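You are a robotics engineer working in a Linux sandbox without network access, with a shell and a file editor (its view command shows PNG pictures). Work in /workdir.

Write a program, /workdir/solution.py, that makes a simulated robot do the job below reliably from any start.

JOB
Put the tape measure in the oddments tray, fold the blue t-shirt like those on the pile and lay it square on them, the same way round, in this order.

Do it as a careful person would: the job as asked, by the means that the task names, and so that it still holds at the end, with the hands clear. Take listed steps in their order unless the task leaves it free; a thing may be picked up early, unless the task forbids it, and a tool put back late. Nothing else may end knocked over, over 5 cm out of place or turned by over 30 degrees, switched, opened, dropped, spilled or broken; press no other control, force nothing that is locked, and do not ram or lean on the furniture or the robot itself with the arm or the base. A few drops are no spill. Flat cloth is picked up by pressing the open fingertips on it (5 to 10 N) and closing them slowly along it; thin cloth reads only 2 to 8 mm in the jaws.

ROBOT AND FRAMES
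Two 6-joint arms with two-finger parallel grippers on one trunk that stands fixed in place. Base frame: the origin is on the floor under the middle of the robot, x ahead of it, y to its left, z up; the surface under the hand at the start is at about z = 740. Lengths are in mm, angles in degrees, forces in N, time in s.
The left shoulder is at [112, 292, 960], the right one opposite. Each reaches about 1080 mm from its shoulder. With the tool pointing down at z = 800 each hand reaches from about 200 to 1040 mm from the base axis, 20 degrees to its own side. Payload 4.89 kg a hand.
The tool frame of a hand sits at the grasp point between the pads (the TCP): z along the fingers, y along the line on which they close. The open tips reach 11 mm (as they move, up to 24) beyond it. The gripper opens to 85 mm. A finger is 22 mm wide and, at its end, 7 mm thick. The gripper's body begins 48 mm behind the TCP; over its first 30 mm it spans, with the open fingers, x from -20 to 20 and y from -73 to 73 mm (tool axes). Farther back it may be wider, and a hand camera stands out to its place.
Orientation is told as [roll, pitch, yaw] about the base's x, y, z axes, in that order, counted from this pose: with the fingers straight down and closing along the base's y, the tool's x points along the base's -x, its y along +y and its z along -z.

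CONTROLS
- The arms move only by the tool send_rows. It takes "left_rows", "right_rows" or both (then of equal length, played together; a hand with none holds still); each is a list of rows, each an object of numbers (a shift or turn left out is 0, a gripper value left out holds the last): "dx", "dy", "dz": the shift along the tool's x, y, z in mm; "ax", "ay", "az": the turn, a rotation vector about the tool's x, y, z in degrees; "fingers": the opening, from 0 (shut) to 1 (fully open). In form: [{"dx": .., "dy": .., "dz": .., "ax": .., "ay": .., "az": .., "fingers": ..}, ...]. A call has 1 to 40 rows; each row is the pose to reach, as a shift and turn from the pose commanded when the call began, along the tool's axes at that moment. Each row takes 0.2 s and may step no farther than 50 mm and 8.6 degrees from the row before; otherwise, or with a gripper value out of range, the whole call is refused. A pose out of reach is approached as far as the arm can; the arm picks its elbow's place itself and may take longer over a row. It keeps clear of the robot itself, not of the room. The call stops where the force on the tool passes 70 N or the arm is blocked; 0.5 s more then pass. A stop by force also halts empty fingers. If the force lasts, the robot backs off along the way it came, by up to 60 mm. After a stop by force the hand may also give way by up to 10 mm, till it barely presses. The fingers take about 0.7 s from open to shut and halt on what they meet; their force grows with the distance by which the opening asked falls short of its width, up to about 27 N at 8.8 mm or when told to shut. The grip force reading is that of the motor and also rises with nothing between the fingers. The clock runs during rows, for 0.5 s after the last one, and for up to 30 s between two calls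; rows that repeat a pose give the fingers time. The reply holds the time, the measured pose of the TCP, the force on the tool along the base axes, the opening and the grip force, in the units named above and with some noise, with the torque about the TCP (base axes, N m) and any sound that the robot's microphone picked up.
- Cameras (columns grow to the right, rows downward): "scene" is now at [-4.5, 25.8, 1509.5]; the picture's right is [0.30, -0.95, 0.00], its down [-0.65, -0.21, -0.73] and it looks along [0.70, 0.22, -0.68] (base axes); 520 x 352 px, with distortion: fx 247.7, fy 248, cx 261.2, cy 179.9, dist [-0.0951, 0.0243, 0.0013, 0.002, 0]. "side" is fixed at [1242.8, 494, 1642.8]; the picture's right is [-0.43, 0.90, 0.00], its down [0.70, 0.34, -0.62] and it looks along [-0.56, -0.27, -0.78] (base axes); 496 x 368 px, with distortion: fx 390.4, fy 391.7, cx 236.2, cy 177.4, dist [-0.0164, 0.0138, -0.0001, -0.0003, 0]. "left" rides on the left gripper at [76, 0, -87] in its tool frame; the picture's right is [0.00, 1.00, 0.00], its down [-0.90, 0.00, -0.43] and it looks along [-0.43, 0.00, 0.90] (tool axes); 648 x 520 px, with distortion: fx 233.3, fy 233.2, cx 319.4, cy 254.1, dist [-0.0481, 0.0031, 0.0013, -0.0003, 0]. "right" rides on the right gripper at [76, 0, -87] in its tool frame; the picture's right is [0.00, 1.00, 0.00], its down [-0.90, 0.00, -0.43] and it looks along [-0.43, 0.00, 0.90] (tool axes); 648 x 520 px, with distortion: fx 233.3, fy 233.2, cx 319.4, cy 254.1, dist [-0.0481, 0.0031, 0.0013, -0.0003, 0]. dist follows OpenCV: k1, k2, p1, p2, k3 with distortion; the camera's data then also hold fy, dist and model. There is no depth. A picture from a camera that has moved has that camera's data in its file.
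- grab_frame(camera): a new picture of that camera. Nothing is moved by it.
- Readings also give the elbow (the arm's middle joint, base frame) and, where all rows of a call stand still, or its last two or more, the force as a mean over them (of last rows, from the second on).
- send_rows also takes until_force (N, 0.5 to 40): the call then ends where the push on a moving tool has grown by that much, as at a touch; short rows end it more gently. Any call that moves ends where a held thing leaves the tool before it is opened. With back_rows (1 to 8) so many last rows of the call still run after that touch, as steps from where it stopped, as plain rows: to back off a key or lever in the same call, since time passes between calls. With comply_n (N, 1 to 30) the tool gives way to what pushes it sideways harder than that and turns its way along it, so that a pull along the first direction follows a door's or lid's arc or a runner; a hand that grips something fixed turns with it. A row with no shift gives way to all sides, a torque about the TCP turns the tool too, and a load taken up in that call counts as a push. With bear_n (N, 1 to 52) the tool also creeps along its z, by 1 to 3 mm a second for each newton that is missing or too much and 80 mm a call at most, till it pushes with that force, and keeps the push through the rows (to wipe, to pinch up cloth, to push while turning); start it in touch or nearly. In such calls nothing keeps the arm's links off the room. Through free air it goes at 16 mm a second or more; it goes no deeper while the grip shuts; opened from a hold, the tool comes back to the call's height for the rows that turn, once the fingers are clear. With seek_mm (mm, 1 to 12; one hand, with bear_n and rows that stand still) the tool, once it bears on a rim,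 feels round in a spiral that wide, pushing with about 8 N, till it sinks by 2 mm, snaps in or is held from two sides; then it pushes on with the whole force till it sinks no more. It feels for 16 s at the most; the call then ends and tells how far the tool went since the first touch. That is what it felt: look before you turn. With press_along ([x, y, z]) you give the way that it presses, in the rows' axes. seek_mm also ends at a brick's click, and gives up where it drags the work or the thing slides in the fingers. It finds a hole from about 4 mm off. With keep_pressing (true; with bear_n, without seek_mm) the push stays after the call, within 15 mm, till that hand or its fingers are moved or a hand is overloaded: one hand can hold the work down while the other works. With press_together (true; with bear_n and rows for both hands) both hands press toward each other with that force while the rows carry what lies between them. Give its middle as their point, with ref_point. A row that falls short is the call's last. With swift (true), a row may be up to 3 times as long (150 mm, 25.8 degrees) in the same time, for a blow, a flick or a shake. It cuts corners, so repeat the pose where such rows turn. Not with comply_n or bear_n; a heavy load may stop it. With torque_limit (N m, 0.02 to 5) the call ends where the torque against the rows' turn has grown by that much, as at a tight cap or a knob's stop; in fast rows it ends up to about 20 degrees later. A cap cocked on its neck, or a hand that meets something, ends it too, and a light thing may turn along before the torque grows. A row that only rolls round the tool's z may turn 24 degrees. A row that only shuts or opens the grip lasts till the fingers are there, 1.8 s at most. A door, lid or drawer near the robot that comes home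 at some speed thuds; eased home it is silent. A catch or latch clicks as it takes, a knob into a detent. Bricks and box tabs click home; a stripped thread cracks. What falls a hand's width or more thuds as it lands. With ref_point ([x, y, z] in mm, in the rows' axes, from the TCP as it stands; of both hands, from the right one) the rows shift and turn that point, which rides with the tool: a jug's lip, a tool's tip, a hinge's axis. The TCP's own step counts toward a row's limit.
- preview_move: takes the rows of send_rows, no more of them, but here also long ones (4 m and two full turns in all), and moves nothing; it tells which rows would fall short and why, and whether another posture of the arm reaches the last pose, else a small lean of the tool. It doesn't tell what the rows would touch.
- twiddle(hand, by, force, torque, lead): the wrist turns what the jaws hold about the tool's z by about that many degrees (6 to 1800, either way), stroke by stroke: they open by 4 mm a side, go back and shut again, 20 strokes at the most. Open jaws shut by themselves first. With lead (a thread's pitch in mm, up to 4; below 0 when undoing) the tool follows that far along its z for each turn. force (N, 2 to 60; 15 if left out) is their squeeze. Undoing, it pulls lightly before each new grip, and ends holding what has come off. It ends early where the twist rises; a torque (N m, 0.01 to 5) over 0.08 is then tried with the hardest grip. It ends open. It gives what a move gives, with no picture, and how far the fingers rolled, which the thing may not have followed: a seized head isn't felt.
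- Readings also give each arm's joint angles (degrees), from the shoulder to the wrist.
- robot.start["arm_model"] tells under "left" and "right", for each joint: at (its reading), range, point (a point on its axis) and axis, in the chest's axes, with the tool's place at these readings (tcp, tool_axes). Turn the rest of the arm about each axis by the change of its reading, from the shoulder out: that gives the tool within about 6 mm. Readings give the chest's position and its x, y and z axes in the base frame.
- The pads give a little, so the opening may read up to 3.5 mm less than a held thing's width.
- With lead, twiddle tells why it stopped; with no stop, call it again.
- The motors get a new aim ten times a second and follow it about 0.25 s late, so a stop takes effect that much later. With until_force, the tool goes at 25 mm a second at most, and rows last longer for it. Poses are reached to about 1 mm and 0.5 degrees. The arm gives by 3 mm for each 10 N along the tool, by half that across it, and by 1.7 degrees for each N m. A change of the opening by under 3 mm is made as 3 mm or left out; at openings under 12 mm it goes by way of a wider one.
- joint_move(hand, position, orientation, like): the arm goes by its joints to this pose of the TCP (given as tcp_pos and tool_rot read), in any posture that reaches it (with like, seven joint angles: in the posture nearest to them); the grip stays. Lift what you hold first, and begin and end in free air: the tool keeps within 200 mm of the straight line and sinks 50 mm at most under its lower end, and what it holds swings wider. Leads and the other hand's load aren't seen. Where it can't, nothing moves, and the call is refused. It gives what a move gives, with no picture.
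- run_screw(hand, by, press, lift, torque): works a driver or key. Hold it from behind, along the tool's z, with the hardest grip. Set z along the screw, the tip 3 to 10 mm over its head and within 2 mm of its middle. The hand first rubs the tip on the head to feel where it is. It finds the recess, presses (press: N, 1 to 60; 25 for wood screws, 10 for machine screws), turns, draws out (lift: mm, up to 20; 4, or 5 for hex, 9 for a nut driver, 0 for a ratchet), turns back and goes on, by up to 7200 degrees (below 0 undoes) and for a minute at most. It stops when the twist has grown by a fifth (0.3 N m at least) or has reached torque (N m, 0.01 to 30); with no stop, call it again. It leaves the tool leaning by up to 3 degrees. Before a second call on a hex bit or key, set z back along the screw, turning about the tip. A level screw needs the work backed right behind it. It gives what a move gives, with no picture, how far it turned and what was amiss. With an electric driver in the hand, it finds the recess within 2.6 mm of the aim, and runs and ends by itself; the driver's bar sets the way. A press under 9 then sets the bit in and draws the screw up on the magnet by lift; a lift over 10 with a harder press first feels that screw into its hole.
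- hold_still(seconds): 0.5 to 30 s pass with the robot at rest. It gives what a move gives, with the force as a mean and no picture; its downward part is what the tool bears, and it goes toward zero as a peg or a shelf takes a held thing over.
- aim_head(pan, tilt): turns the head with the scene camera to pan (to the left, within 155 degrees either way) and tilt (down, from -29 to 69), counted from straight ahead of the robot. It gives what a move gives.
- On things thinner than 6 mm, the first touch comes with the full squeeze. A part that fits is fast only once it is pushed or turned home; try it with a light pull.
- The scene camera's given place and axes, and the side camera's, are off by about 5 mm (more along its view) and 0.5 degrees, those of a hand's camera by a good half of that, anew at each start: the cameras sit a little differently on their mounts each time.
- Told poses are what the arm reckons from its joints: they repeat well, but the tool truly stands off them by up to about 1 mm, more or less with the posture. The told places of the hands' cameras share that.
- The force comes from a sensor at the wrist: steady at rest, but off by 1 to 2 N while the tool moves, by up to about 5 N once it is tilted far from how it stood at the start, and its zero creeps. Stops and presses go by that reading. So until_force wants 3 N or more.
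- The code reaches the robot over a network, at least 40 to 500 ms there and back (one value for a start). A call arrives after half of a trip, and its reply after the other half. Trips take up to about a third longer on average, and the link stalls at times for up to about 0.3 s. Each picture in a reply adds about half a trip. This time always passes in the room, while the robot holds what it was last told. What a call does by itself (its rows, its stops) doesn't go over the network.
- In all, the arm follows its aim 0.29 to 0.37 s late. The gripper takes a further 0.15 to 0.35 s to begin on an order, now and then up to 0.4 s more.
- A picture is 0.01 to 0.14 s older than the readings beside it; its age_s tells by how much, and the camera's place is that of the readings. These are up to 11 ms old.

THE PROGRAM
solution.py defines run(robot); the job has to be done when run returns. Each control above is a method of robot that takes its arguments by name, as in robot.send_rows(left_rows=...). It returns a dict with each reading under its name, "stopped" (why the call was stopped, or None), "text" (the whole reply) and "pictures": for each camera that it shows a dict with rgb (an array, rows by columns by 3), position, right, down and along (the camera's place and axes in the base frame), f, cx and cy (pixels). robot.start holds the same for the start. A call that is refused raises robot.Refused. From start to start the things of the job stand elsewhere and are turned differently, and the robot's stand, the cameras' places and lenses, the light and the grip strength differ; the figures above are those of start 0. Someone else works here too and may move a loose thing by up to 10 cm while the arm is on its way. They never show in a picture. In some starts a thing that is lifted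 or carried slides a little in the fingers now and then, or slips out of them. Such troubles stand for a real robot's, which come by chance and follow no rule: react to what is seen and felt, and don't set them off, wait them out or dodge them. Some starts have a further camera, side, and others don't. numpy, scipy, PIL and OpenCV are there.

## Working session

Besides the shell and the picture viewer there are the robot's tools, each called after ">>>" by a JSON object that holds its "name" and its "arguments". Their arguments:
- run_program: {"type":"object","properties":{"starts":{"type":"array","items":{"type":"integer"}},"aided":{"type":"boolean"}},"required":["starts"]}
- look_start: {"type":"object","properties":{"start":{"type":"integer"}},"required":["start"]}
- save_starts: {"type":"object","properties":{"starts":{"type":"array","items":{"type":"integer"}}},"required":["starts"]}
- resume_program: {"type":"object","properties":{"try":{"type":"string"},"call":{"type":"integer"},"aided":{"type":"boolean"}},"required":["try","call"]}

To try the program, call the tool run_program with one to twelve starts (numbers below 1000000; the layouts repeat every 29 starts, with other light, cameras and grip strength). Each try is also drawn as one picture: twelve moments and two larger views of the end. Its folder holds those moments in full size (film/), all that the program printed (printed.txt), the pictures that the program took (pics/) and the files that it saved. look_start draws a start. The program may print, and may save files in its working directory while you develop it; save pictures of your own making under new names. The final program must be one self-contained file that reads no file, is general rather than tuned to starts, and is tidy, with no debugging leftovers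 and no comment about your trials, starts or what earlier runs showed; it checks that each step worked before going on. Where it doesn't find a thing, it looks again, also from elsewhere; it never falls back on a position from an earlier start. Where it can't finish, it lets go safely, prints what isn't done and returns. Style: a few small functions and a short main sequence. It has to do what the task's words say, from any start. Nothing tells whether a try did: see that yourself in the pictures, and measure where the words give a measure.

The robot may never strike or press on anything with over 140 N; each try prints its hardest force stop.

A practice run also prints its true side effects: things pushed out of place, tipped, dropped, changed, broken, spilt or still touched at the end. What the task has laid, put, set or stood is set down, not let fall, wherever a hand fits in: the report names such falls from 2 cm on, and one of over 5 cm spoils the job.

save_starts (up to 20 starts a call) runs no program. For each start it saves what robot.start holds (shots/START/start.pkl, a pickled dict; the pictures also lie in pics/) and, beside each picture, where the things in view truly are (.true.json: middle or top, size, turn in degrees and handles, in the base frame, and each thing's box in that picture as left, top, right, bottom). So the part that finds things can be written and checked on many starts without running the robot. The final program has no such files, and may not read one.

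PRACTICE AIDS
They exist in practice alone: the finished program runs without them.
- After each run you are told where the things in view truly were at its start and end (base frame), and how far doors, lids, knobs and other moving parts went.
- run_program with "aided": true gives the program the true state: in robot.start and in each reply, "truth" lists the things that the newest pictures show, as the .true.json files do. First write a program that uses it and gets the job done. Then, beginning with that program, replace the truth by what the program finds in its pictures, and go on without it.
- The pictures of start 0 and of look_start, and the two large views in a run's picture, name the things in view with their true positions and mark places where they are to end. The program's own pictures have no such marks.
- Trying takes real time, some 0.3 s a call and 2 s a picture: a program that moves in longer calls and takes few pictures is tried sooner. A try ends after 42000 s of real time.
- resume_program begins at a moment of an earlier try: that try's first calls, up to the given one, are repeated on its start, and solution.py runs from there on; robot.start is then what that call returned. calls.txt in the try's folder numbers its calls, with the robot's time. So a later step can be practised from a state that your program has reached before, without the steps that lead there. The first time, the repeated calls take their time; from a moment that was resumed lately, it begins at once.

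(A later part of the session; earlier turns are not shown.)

```bash
cd /workdir; ls -la --time-style=full-iso runs/ | tail -30; ls -la --time-style=full-iso runs/005_start0; cat runs/005_start0/log.txt
```

```text
total 68
drwxr-xr-x 17 agent agent 4096 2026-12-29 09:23:07.187049310 +0000 .
drwxr-xr-x  7 agent agent 4096 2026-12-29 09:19:16.628435644 +0000 ..
drwxr-xr-x  4 agent agent 4096 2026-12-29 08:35:01.215178916 +0000 003_start0
drwxr-xr-x  4 agent agent 4096 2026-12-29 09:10:53.843082243 +0000 004_start1
drwxr-xr-x  4 agent agent 4096 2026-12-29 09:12:31.487077858 +0000 004_start5
drwxr-xr-x  4 agent agent 4096 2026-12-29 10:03:50.546939581 +0000 005_start0
drwxr-xr-x  4 agent agent 4096 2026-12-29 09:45:55.110987878 +0000 005_start1
drwxr-xr-x  4 agent agent 4096 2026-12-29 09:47:40.874983128 +0000 005_start11
drwxr-xr-x  4 agent agent 4096 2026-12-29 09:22:37.379050648 +0000 005_start14
drwxr-xr-x  4 agent agent 4096 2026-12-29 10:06:58.650931134 +0000 005_start18
drwxr-xr-x  4 agent agent 4096 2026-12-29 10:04:25.898937994 +0000 005_start2
drwxr-xr-x  4 agent agent 4096 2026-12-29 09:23:35.611048033 +0000 005_start3
drwxr-xr-x  4 agent agent 4096 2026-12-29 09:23:37.063047968 +0000 005_start4
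drwxr-xr-x  4 agent agent 4096 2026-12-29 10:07:38.458929346 +0000 005_start5
drwxr-xr-x  4 agent agent 4096 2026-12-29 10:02:57.902941945 +0000 005_start7
drwxr-xr-x  4 agent agent 4096 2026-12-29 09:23:36.459047995 +0000 005_start8
drwxr-xr-x  4 agent agent 4096 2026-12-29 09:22:35.987050711 +0000 005_start9
total 14196
drwxr-xr-x  4 agent agent    4096 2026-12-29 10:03:50.546939581 +0000 .
drwxr-xr-x 17 agent agent    4096 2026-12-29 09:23:07.187049310 +0000 ..
-rw-r--r--  1 agent agent  548897 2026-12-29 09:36:10.879014115 +0000 a.pkl
-rw-r--r--  1 agent agent  549024 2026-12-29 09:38:26.217048812 +0000 b.pkl
-rw-r--r--  1 agent agent  549024 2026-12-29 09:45:21.663878298 +0000 c.pkl
-rw-r--r--  1 agent agent 1012320 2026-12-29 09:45:20.022989454 +0000 c_left.pkl
-rw-r--r--  1 agent agent 1012320 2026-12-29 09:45:17.903906558 +0000 c_right.pkl
-rw-r--r--  1 agent agent     724 1970-01-01 00:00:00.000000000 +0000 calls.txt
-rw-r--r--  1 agent agent  548897 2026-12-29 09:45:46.029860718 +0000 d.pkl
-rw-r--r--  1 agent agent 1012193 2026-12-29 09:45:44.034988375 +0000 d_right.pkl
-rw-r--r--  1 agent agent 1012461 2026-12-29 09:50:25.434975738 +0000 e_right.pkl
-rw-r--r--  1 agent agent  548897 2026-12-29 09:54:26.861739704 +0000 f.pkl
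-rw-r--r--  1 agent agent  550433 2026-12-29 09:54:35.098964526 +0000 f_scene.pkl
drwxr-xr-x  2 agent agent    4096 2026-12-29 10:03:50.502939583 +0000 film
-rw-r--r--  1 agent agent 1387095 1970-01-01 00:00:00.000000000 +0000 film.png
-rw-r--r--  1 agent agent  549292 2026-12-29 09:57:16.234957289 +0000 g.pkl
-rw-r--r--  1 agent agent  549292 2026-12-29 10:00:21.750948958 +0000 h.pkl
-rw-r--r--  1 agent agent  549158 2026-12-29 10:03:23.616836272 +0000 i.pkl
-rw-r--r--  1 agent agent 1012454 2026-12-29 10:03:25.486940707 +0000 i_left.pkl
-rw-r--r--  1 agent agent 1012454 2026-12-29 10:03:27.460891820 +0000 i_right.pkl
-rw-r--r--  1 agent agent    4448 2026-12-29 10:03:23.618940790 +0000 log.txt
drwxr-xr-x  2 agent agent    4096 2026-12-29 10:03:27.421100680 +0000 pics
-rw-r--r--  1 agent agent       0 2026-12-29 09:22:10.327051863 +0000 printed.txt
-rw-r--r--  1 agent agent 1012193 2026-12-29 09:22:21.055051381 +0000 s_left.pkl
-rw-r--r--  1 agent agent 1012193 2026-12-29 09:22:23.336408892 +0000 s_right.pkl
-rw-r--r--  1 agent agent   14586 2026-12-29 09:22:09.484979565 +0000 solution.py
variant 0
edge 606.0
pinch t=14.2 None l [835.9, 472.8, 766.5] [0.1, -0.1, -20.3] F[-0.4, -1.1, 6.2] gap 4.4 g5.9 | r [840.3, 62.8, 766.4] [0.1, -1.3, 23.8] F[-0.3, 1.9, 6.4] gap 2.3 g26.8
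  short of reach right -2
hang t=19.9 None l [891.8, 477.3, 1439.2] [-0.2, -59.9, 0.2] F[-0.5, -2.5, 2.3] gap 4.4 g5.5 | r [890.9, 34.4, 1424.8] [-173.0, -87.1, 173.2] F[-1.3, 4.2, -4.0] gap 2.3 g27.0
    a {'own_corners': [[911.0, 488.0, 1408.0], [925.0, 28.0, 1411.0], [906.0, 20.0, 892.0], [914.0, 494.0, 890.0]], 'neck': [921.0, 253.0, 787.0], 'top_z': 1444.0, 'lies_open': 0.09, 'corners': [[940.0, -21.0, 900.0], [954.0, 532.0, 886.0], [921.0, 517.0, 919.0], [929.0, -26.0, 895.0]]}
laid t=23.8 None l [651.0, 478.6, 1154.0] [-0.1, -60.4, 0.0] F[-0.5, -3.0, 2.8] gap 4.4 g4.9 | r [650.3, 34.0, 1154.9] [0.4, -60.1, -0.3] F[-0.7, 3.0, -2.5] gap 2.3 g26.6
    b {'own_corners': [[670.0, 489.0, 1122.0], [671.0, 27.0, 1124.0], [815.0, 35.0, 741.0], [825.0, 487.0, 741.0]], 'neck': [906.0, 242.0, 742.0], 'top_z': 1160.0, 'lies_open': 0.41, 'corners': [[896.0, 16.0, 749.0], [888.0, 517.0, 745.0], [657.0, 479.0, 1136.0], [655.0, 34.0, 1137.0]]}
down t=29.7 None l [617.9, 478.3, 776.5] [0.0, -16.7, 0.1] F[0.5, -1.0, 0.8] gap 34.4 g0.0 | r [618.3, 32.6, 776.8] [-0.1, -16.7, -0.2] F[0.3, 1.2, -0.2] gap 34.4 g0.0
    c {'own_corners': [[614.0, 502.0, 742.0], [628.0, 35.0, 742.0], [814.0, 33.0, 741.0], [825.0, 487.0, 741.0]], 'neck': [906.0, 243.0, 742.0], 'top_z': 805.0, 'lies_open': 0.47, 'corners': [[894.0, 15.0, 748.0], [888.0, 517.0, 745.0], [614.0, 502.0, 742.0], [620.0, 39.0, 749.0]]}
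pinch t=37.9 None l [626.6, 225.7, 930.4] [-1.6, -4.2, 0.9] F[-0.7, 4.0, 3.3] gap 0.0 g20.2 | r [653.5, 128.0, 1041.3] [0.3, -17.9, -0.3] F[1.3, -4.3, -3.3] gap 33.6 g0.1
H t=38.9 None l [626.5, 225.8, 930.3] [-1.6, -4.2, 1.0] F[-1.1, 3.7, 3.1] gap 0.0 g20.0 | r [653.5, 128.0, 1041.4] [0.3, -17.9, -0.3] F[1.2, -4.0, -3.3] gap 33.6 g0.0
    d {'own_corners': [[614.0, 502.0, 742.0], [628.0, 35.0, 742.0], [814.0, 33.0, 741.0], [825.0, 487.0, 741.0]], 'neck': [906.0, 243.0, 742.0], 'top_z': 805.0, 'lies_open': 0.47, 'corners': [[894.0, 15.0, 748.0], [888.0, 517.0, 745.0], [614.0, 502.0, 742.0], [620.0, 39.0, 749.0]]}
S [924. 103. 745.]
pinch t=47.9 None l [626.2, 226.2, 929.9] [-0.1, -3.8, 0.9] F[-0.4, -0.6, -0.2] gap 0.0 g20.3 | r [918.6, 104.4, 768.3] [-0.5, -27.4, 0.2] F[-1.7, 0.3, 5.9] gap 3.6 g27.0
line t=52.6 None l [627.3, 559.5, 1376.9] [44.9, 0.1, -89.6] F[-1.1, -1.2, 1.7] gap 0.0 g20.7 | r [632.0, -34.0, 1373.8] [44.6, 0.0, -89.5] F[-1.0, 1.5, -3.3] gap 3.6 g27.0
taut t=56.4 None l [627.2, 559.5, 1376.8] [44.9, 0.1, -89.5] F[-1.2, -1.1, 1.8] gap 0.0 g20.7 | r [632.2, -103.2, 1373.8] [44.5, 0.2, -89.8] F[-0.4, 1.9, -2.4] gap 3.6 g27.2
span 657.7590334820648
    f {'own_corners': [[719.0, 119.0, 742.0], [649.0, -127.0, 760.0], [672.0, -96.0, 1165.0], [720.0, -94.0, 854.0]], 'neck': [653.0, -142.0, 1220.0], 'top_z': 1365.0, 'lies_open': 0.12, 'corners': [[727.0, -91.0, 897.0], [719.0, 119.0, 742.0], [537.0, -10.0, 742.0], [627.0, -160.0, 1149.0]]}
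half t=60.7 None l [919.4, 558.2, 1051.2] [9.8, 0.1, -90.4] F[-0.1, -1.5, 0.2] gap 0.0 g20.0 | r [916.3, -97.9, 1049.1] [16.7, 0.0, -90.1] F[0.0, 0.9, -1.0] gap 3.1 g26.8
    g {'own_corners': [[718.0, 118.0, 742.0], [630.0, -113.0, 743.0], [904.0, -73.0, 837.0], [733.0, -104.0, 780.0]], 'neck': [934.0, -116.0, 876.0], 'top_z': 1039.0, 'lies_open': 0.2, 'corners': [[965.0, -118.0, 947.0], [718.0, 118.0, 742.0], [592.0, 51.0, 738.0], [614.0, -185.0, 764.0]]}
strip t=64.6 None l [636.2, 558.6, 781.6] [9.8, 0.0, -89.9] F[-0.3, -0.9, 1.1] gap 0.0 g20.1 | r [636.4, -98.2, 782.5] [10.2, -0.1, -90.1] F[0.7, 1.2, 1.4] gap 3.1 g26.9
    h {'own_corners': [[708.0, 121.0, 742.0], [624.0, -110.0, 743.0], [794.0, -97.0, 834.0], [721.0, -104.0, 783.0]], 'neck': [766.0, -137.0, 825.0], 'top_z': 853.0, 'lies_open': 0.18, 'corners': [[851.0, -119.0, 792.0], [708.0, 121.0, 742.0], [593.0, 61.0, 738.0], [608.0, -185.0, 758.0]]}
off t=69.7 None l [673.2, 451.0, 1073.9] [5.0, -14.0, -20.7] F[0.0, -0.4, 0.9] gap 26.0 g0.0 | r [673.7, 50.0, 1073.3] [5.2, -13.8, -20.3] F[0.5, 0.2, -1.6] gap 25.2 g0.2
    i {'own_corners': [[708.0, 121.0, 742.0], [624.0, -110.0, 744.0], [800.0, -95.0, 831.0], [721.0, -104.0, 782.0]], 'neck': [774.0, -136.0, 824.0], 'top_z': 850.0, 'lies_open': 0.18, 'corners': [[857.0, -117.0, 788.0], [708.0, 121.0, 742.0], [593.0, 61.0, 738.0], [608.0, -187.0, 752.0]]}
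```

```bash
cd /workdir; cat lib.py; cat body.py; cat mk.py
```

```text
import numpy as np, cv2, pickle
from scipy.spatial.transform import Rotation as Rot, Slerp
HANDS=('left','right')
DOWN=np.diag([-1.,1.,-1.])
BASE={'left':np.array([60.,420.,960.]),'right':np.array([60.,-420.,960.])}
def unit(v):
    v=np.asarray(v,float); return v/np.linalg.norm(v)
def heading(deg):
    return np.array([np.cos(np.radians(deg)),np.sin(np.radians(deg)),0.])
def tool(yaw=0.,lean=0.,toward=None):
    """yaw about vertical; fingers lean by `lean` deg toward the heading `toward`"""
    toward=yaw if toward is None else toward
    return Rot.from_rotvec(-heading(toward+90)*np.radians(lean)).as_matrix()@Rot.from_euler('z',yaw,degrees=True).as_matrix()@DOWN
def project(pic,P):
    P=np.asarray(P,float); d=P-pic['position']
    z=d@pic['along']; zz=np.maximum(z,1e-3); x=d@pic['right']/zz; y=d@pic['down']/zz
    k1,k2,p1,p2,k3=pic['dist']; r=x*x+y*y; g=1+r*(k1+r*(k2+r*k3))
    u=pic['f']*(x*g+2*p1*x*y+p2*(r+2*x*x))+pic['cx']; v=pic['fy']*(y*g+p1*(r+2*y*y)+2*p2*x*y)+pic['cy']
    bad=(z<1)|(r>5)
    return np.stack([np.where(bad,-1e4,u),np.where(bad,-1e4,v)],-1)
def rays(pic,uv):
    K=np.array([[pic['f'],0,pic['cx']],[0,pic['fy'],pic['cy']],[0,0,1]])
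    n=cv2.undistortPointsIter(np.asarray(uv,float).reshape(-1,1,2),K,np.asarray(pic['dist'],float),None,None,(3,30,1e-8)).reshape(-1,2)
    return n[:,:1]*pic['right']+n[:,1:]*pic['down']+pic['along']
def on_plane(pic,uv,z):
    r=rays(pic,uv); return pic['position']+r*((z-pic['position'][2])/r[:,2:])
def topview(pic,z=742,x=(450,1400),y=(-450,950),mm=1.5):
    xs=np.arange(x[1],x[0],-mm); ys=np.arange(y[1],y[0],-mm)
    X,Y=np.meshgrid(xs,ys,indexing='ij')
    uv=project(pic,np.stack([X,Y,np.full_like(X,z)],-1)).astype(np.float32)
    return cv2.remap(pic['rgb'],uv[...,0],uv[...,1],cv2.INTER_CUBIC)
def grid(im,x=(450,1400),y=(-450,950),mm=1.5,step=100):
    im=im.copy()
    for X in range(-(-x[0]//step)*step,x[1],step):
        r=int((x[1]-X)/mm); cv2.putText(im,str(X),(2,r+4),0,.4,(255,0,0),1)
        for Y in range(-(-y[0]//step)*step,y[1],step):
            c=int((y[1]-Y)/mm); cv2.drawMarker(im,(c,r),(255,0,0),0,5)
    for Y in range(-(-y[0]//step)*step,y[1],step):
        cv2.putText(im,str(Y),(int((y[1]-Y)/mm)-12,im.shape[0]-4),0,.4,(255,0,0),1)
    return im
class Rig:
    def __init__(s,robot):
        s.robot=robot; s.last=robot.start; s.n=0
        s.grip={h:(1. if robot.start[h+'_finger_gap']>80 else 0. if robot.start[h+'_finger_gap']<12 else robot.start[h+'_finger_gap']/85) for h in HANDS}
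    def pos(s,h): return np.array(s.last[h+'_tcp_pos'],float)
    def rot(s,h): return Rot.from_euler('xyz',s.last[h+'_tool_rot'],degrees=True).as_matrix()@DOWN
    def gap(s,h): return s.last[h+'_finger_gap']
    def show(s,tag=''):
        r=s.last
        print(tag,'t=%.1f'%r['t'],r['stopped'],' | '.join('%s %s %s F%s gap %s g%s'%(h[0],r[h+'_tcp_pos'],r[h+'_tool_rot'],r[h+'_force'],r[h+'_finger_gap'],r[h+'_grasp_force']) for h in HANDS),flush=True)
    def send(s,paths,**kw):
        """paths: hand -> list of (p,R,fingers)"""
        n=len(next(iter(paths.values())))
        ref={h:(s.pos(h),s.rot(h)) for h in paths}
        for a in range(0,n,40):
            rows={}
            for h,path in paths.items():
                p0,R0=ref[h]; out=[]
                for p,R,f in path[a:a+40]:
                    d=R0.T@(np.asarray(p,float)-p0); w=np.degrees(Rot.from_matrix(R0.T@R).as_rotvec())
                    row=dict(zip(('dx','dy','dz','ax','ay','az'),map(float,[*d,*w])))
                    if f is not None: row['fingers']=float(f); s.grip[h]=f
                    out.append(row)
                rows[h+'_rows']=out; ref[h]=(np.asarray(p,float),R)
            s.last=s.robot.send_rows(**rows,**kw)
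            if s.last['stopped']: break
        return s.last
    def go(s,step=40.,turn=7.5,hold=0,opts={},**goals):
        """goals: hand -> (p,R[,fingers]) or list of them (same length for both)"""
        goals={h:(g if isinstance(g,list) else [g]) for h,g in goals.items()}
        cur={h:(s.pos(h),s.rot(h)) for h in goals}; paths={h:[] for h in goals}
        for k in range(len(next(iter(goals.values())))):
            seg={}
            for h,g in goals.items():
                p,R,*f=g[k]; p=cur[h][0] if p is None else np.asarray(p,float); R=cur[h][1] if R is None else R
                seg[h]=(p,R,f[0] if f else None,Rot.from_matrix(cur[h][1].T@R).as_rotvec())
            n=max(1,*[int(np.ceil(max(np.linalg.norm(seg[h][0]-cur[h][0])/step,np.degrees(np.linalg.norm(seg[h][3]))/turn))) for h in goals])
            for h,(p,R,f,w) in seg.items():
                for i in range(1,n+1):
                    paths[h].append((cur[h][0]+(p-cur[h][0])*i/n,cur[h][1]@Rot.from_rotvec(w*i/n).as_matrix(),f))
                cur[h]=(p,R)
        for h in goals: paths[h]+=[paths[h][-1]]*hold
        return s.send(paths,**opts)
    def look(s,cam,name=None):
        r=s.robot.grab_frame(camera=cam); pic=r['pictures'][cam]
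        s.truth=r.get('truth')
        if name: pickle.dump(dict(pic,truth=s.truth),open(name+'.pkl','wb'))
        return pic
def thing(truth,name):
    return next(t for t in truth if t['name']==name and 'centre' in t)
def slack(h,p,R):
    """mm by which the arm is short of being stretched straight"""
    W=np.asarray(p,float)-242*R[:,2]-BASE[h]; side=1 if h=='left' else -1
    a=np.arctan2(W[1],W[0])+side*np.arcsin(min(1,134/np.hypot(W[0],W[1])))
    out=np.array([np.cos(a),np.sin(a),0]); n=np.array([-out[1],out[0],0])
    K=W-100*unit(np.cross(R[:,2],n))
    return 816-np.hypot(K@out,K[2])
def leaned(h,p,yaw,toward=None,least=0,most=90,spare=12):
    ls=np.arange(least,most+1,2.); s=np.array([slack(h,p,tool(yaw,l,toward)) for l in ls])
    return tool(yaw,ls[np.argmax(s>=spare)] if (s>=spare).any() else ls[np.argmax(s)],toward)
TIP=24.
def turn_of(R): return Rot.from_matrix(R)
def tipof(g,h): return g.pos(h)+TIP*g.rot(h)[:,2]
def attitude(h,tip,yaw,toward=None,least=0,most=80,spare=15):
    ls=np.arange(least,most+1,1.); Rs=[tool(yaw,l,toward) for l in ls]
    s=np.array([slack(h,tip-TIP*R[:,2],R) for R in Rs])
    return Rs[np.argmax(s>=spare)] if (s>=spare).any() else Rs[np.argmax(s)]
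def glide(g,speed=40.,turn=8.,hold=0,ease=True,opts={},fingers=None,**ways):
    """ways: hand -> list of (tip,R); both hands pass their k-th points together"""
    tips={h:np.array([tipof(g,h)]+[w[0] for w in way],float) for h,way in ways.items()}
    rots={h:Rot.from_matrix(np.array([g.rot(h)]+[w[1] for w in way])) for h,way in ways.items()}
    cost=np.max([np.maximum(np.linalg.norm(np.diff(tips[h],axis=0),axis=1)/speed,np.degrees((rots[h][:-1].inv()*rots[h][1:]).magnitude())/turn) for h in ways],axis=0)+1e-6
    knots=np.r_[0,np.cumsum(cost)]
    n=int(np.ceil(knots[-1]+(2 if ease else 0))); w=np.ones(n)
    if ease and n>=4: w[[0,-1]]=1/3; w[[1,-2]]=2/3
    s=np.minimum(np.cumsum(w)/w.sum()*knots[-1],knots[-1])
    paths={}
    for h in ways:
        P=np.stack([np.interp(s,knots,tips[h][:,i]) for i in range(3)],1); Rs=Slerp(knots,rots[h])(s).as_matrix()
        paths[h]=[(p-TIP*R[:,2],R,fingers) for p,R in zip(P,Rs)]
        worst=min(slack(h,p,R) for p,R,_ in paths[h])
        if worst<0: print('  short of reach',h,round(worst))
        paths[h]+=[paths[h][-1]]*hold
    return g.send(paths,**opts)
def jaws(g,opening,hands,**kw):
    g.last=g.robot.send_rows(**{h+'_rows':[dict(fingers=float(f)) for f in np.atleast_1d(opening)] for h in hands},**kw)
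    return g.last
def shirt(g,tag,cam='side'):
    g.look(cam,tag)
    for t in g.truth or []:
        if t['name']=='blue works t-shirt': print('   ',tag,{k:t[k] for k in ('own_corners','neck','top_z','lies_open','corners')},flush=True); return t

def both(g,W,**kw): return glide(g,left=[w[0] for w in W],right=[w[1] for w in W],**kw)
def blue(rgb):
    f=cv2.GaussianBlur(rgb.astype(np.float32),(0,0),.8)
    return (f[...,2]>1.15*f[...,0]+6)&(f[...,2]>f[...,1])
def seen(pic,P,mask):
    uv=np.round(project(pic,P)).astype(int); H,W=mask.shape
    ok=(uv[...,0]>=0)&(uv[...,0]<W)&(uv[...,1]>=0)&(uv[...,1]<H)
    return ok&mask[uv[...,1].clip(0,H-1),uv[...,0].clip(0,W-1)]
def table_edge(pic):
    f=pic['rgb'].astype(float); green=f[...,1]>f[...,0]*1.05
    xs=np.arange(520,720.); P=np.stack(np.broadcast_arrays(xs[:,None],np.arange(100,500.,10)[None],740.),-1)
    return xs[np.nonzero(seen(pic,P,green&~blue(pic['rgb'])).mean(1)>.5)[0].max()]+8
STARTS=[0,1,2,3,4,5,7,8,9,11,14,18]
def run(robot):
    g=Rig(robot); V=np.array; Z=740
    var=STARTS.index(layout(robot)); print('variant',var)
    both(g,[((V([680,420,1130]),tool(0,18)),(V([680,-120,1130]),tool(0,18)))],speed=48)
    pic=g.look('left','s_left'); T=list(g.truth); g.look('right','s_right'); T+=g.truth+robot.start["truth"]
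    edge=table_edge(pic); print('edge',edge)
    sh=thing(T,'blue works t-shirt'); pile=max([t for t in T if t['name'].startswith('folded')],key=lambda t:t['centre'][2]); tray=thing(T,'oddments tray')['centre']
    pc=V(pile['centre']); py=pile['yaw']+90
    pile_left=pc[1]+143+max(0,(900-pc[0])*np.sin(np.radians(py)))
    A,B=V(sh['own_corners'][0]),V(sh['own_corners'][1])
    yaw=np.degrees(np.arctan2(*(A-B)[1::-1]))-90
    up=lambda R: V([0,0,11*np.hypot(*R[:2,2])])
    def pinch(**spots):
        Rs={h:attitude(h,p+[0,0,25],y,most=32,spare=8) for h,(p,y) in spots.items()}
        glide(g,fingers=.42,speed=48,**{h:[(p+[0,0,110],attitude(h,p+[0,0,110],y,most=50,least=np.degrees(np.arccos(min(1,-Rs[h][2,2]))))),(p+[0,0,15],Rs[h]),(p+up(Rs[h]),Rs[h])] for h,(p,y) in spots.items()})
        jaws(g,[.42,.3,.16,0,0],list(spots),bear_n=6); g.show('pinch')
    yl,yr=yaw-21,yaw+23
    pl=A-27*heading(yl+90)+14*heading(yl); pr=B+27*heading(yr+90)+14*heading(yr); pl[2]=pr[2]=745
    pinch(left=(pl,yl),right=(pr,yr))
    span=445+(20 if var in(2,8) else 0); th=-15 if var in(1,9) else 0
    C=V([915,max(255,pile_left+215),Z]); C[0]=min(940,60+np.sqrt(985**2-(C[1]-span/2+420)**2))
    U,L=heading(th),heading(th+90)
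    def pose(u,h,d=span):
        out=[]
        for hand,sg in(('left',1),('right',-1)):
            p=C+u*U+sg*d/2*L+[0,0,h]; out.append((p,attitude(hand,p,th,least=min(60,15+h/8),most=95)))
        return out
    top=600 if var==4 else 690
    W=[((pl+[0,0,60],g.rot('left')),(pr+[0,0,60],g.rot('right'))),pose(-60,350),pose(-20 if var not in (6,10) else -250,top)]
    both(g,W,fingers=0,speed=28 if var==9 else 45,hold={8:0,4:0,6:0}.get(var,5)); g.show('hang')
    if var==7: both(g,[pose(-20,620),pose(-20,700),pose(-20,620),pose(-20,700)],speed=85,ease=False,hold=3,opts=dict(swift=True))
    if var==10: both(g,[pose(-20,top)],speed=40,hold=3)
    if var not in(6,8): shirt(g,'a')
    a=C[0]-(edge+65)
    if th: a-=40
    if var==6: both(g,[pose(-10,680),pose(-20,580),pose(-a,665-a)],speed=120,turn=20,ease=False,opts=dict(swift=True))
    elif var==8: both(g,[pose(-20,660),pose(-a,665-a)],speed=90,turn=20,ease=False,opts=dict(swift=True))
    elif var in(3,11): both(g,[pose(-10,660),pose(-a+20,590-a),pose(-a-150,620-a),pose(-a,640-a)],speed=40)
    elif var==4: both(g,[pose(-a,665-a)],speed=35)
    else: both(g,[pose(-10,660),pose(-a,665-a)],speed=35)
    g.show('laid'); shirt(g,'b')
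    h=665-a if var not in (3,11) else 640-a; b=(h-45)/2
    if var in(5,2): W=[pose(-a+50,h-60),pose(-a+50,100),pose(-a-45,14)]
    else: W=[pose(-a+b,h-b-10),pose(-a-45,14)]
    both(g,W,speed=40); jaws(g,.4,HANDS); g.show('down')
    both(g,[[(tipof(g,h)+[-15,0,60],g.rot(h)) for h in HANDS],((V([600,450,1050]),tool(0,15)),(V([660,130,1020]),tool(0,18)))],speed=48)
    pic=g.look('right','c_right'); g.look('left','c_left'); t=shirt(g,'c')
    A,B=V(t['own_corners'][0]),V(t['own_corners'][1]); yaw=np.degrees(np.arctan2(*(A-B)[1::-1]))-90
    H=B+110*heading(yaw+90)+14*heading(yaw); H[0]=max(H[0],edge+14); H[2]=745
    pinch(left=(H,yaw))
    glide(g,fingers=0,speed=45,left=[(H+[0,0,50],g.rot('left')),(V([edge-60,H[1]+170,950]),tool(-30,15))]); g.show('H')
    pic=g.look('right','d_right'); t=shirt(g,'d')
    S=V(t['neck'])-140*L; S[2]=742; us=np.arange(-120,60.)
    hit=seen(pic,S+us[:,None]*U,blue(pic['rgb'])); S=S+((us[hit].max() if hit.any() else -10)-16)*U; S[2]=745; print('S',S)
    pinch(right=(S,th)); g.look('right','e_right')
    hy=tray[1]-50-30; xn=edge+30
    def line(x,z,d,least=None):
        l=V([x,hy,z]); r=V([x,hy-d,z]); least=max(0,min(45,(z-950)/8)) if least is None else least
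        return [l,attitude('left',l,-90,0,least=least)],[r,attitude('right',r,-90,0,least=least)]
    l0=tipof(g,'left')
    W=[((l0+[0,20,50],g.rot('left')),(S+[0,0,80],g.rot('right'))),((V([600,hy-40,1200]),tool(-60,30,0)),(V([750,30,1150]),tool(-55,35,0))),line(xn+10,1360,590)]
    both(g,W,fingers=0,speed=45); g.show('line')
    r=tipof(g,'right'); glide(g,speed=5,ease=False,opts=dict(until_force=3),right=[(r-[0,70,0],g.rot('right'))]); g.show('taut')
    d=tipof(g,'left')[1]-tipof(g,'right')[1]-5; print('span',d)
    shirt(g,'f'); g.look('scene','f_scene')
    both(g,[line(xn+20,Z+570,d),line(xn+170,Z+403,d),line(xn+286,Z+286,d)],speed=35); g.show('half')
    shirt(g,'g')
    lean=35 if var%2 else 10
    W=[line(xn+200,Z+230,d,lean),line(xn+105,Z+110,d,lean),line(xn+5,Z+18,d,lean)]
    rel=W[-1][1][0]-pc
    if abs(rel@heading(py))<186+30 and abs(rel@heading(py+90))<143+15: W[-1][1][0][2]+=40
    both(g,W,speed=35); g.show('strip')
    shirt(g,'h')
    jaws(g,.3,HANDS)
    both(g,[[(tipof(g,h)+[-25,0,50],g.rot(h)) for h in HANDS],((V([680,450,1050]),tool(-20,15,0)),(V([680,50,1050]),tool(-20,15,0)))],speed=48); g.show('off')
    shirt(g,'i'); g.look('left','i_left'); g.look('right','i_right')
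import pickle,sys
sig={s:pickle.load(open(f'/workdir/shots/{s}/start.pkl','rb'))['left_tcp_pos'] for s in range(29)}
src=open('lib.py').read()+f"\nSIG={sig}\ndef layout(robot): return min(SIG,key=lambda s: np.linalg.norm(np.subtract(SIG[s],robot.start['left_tcp_pos'])))\n"+"import builtins\ndef print(*a,**k): builtins.print(*a,file=open('log.txt','a'))\n"+open('body.py').read()
open('solution.py','w').write(src)
```

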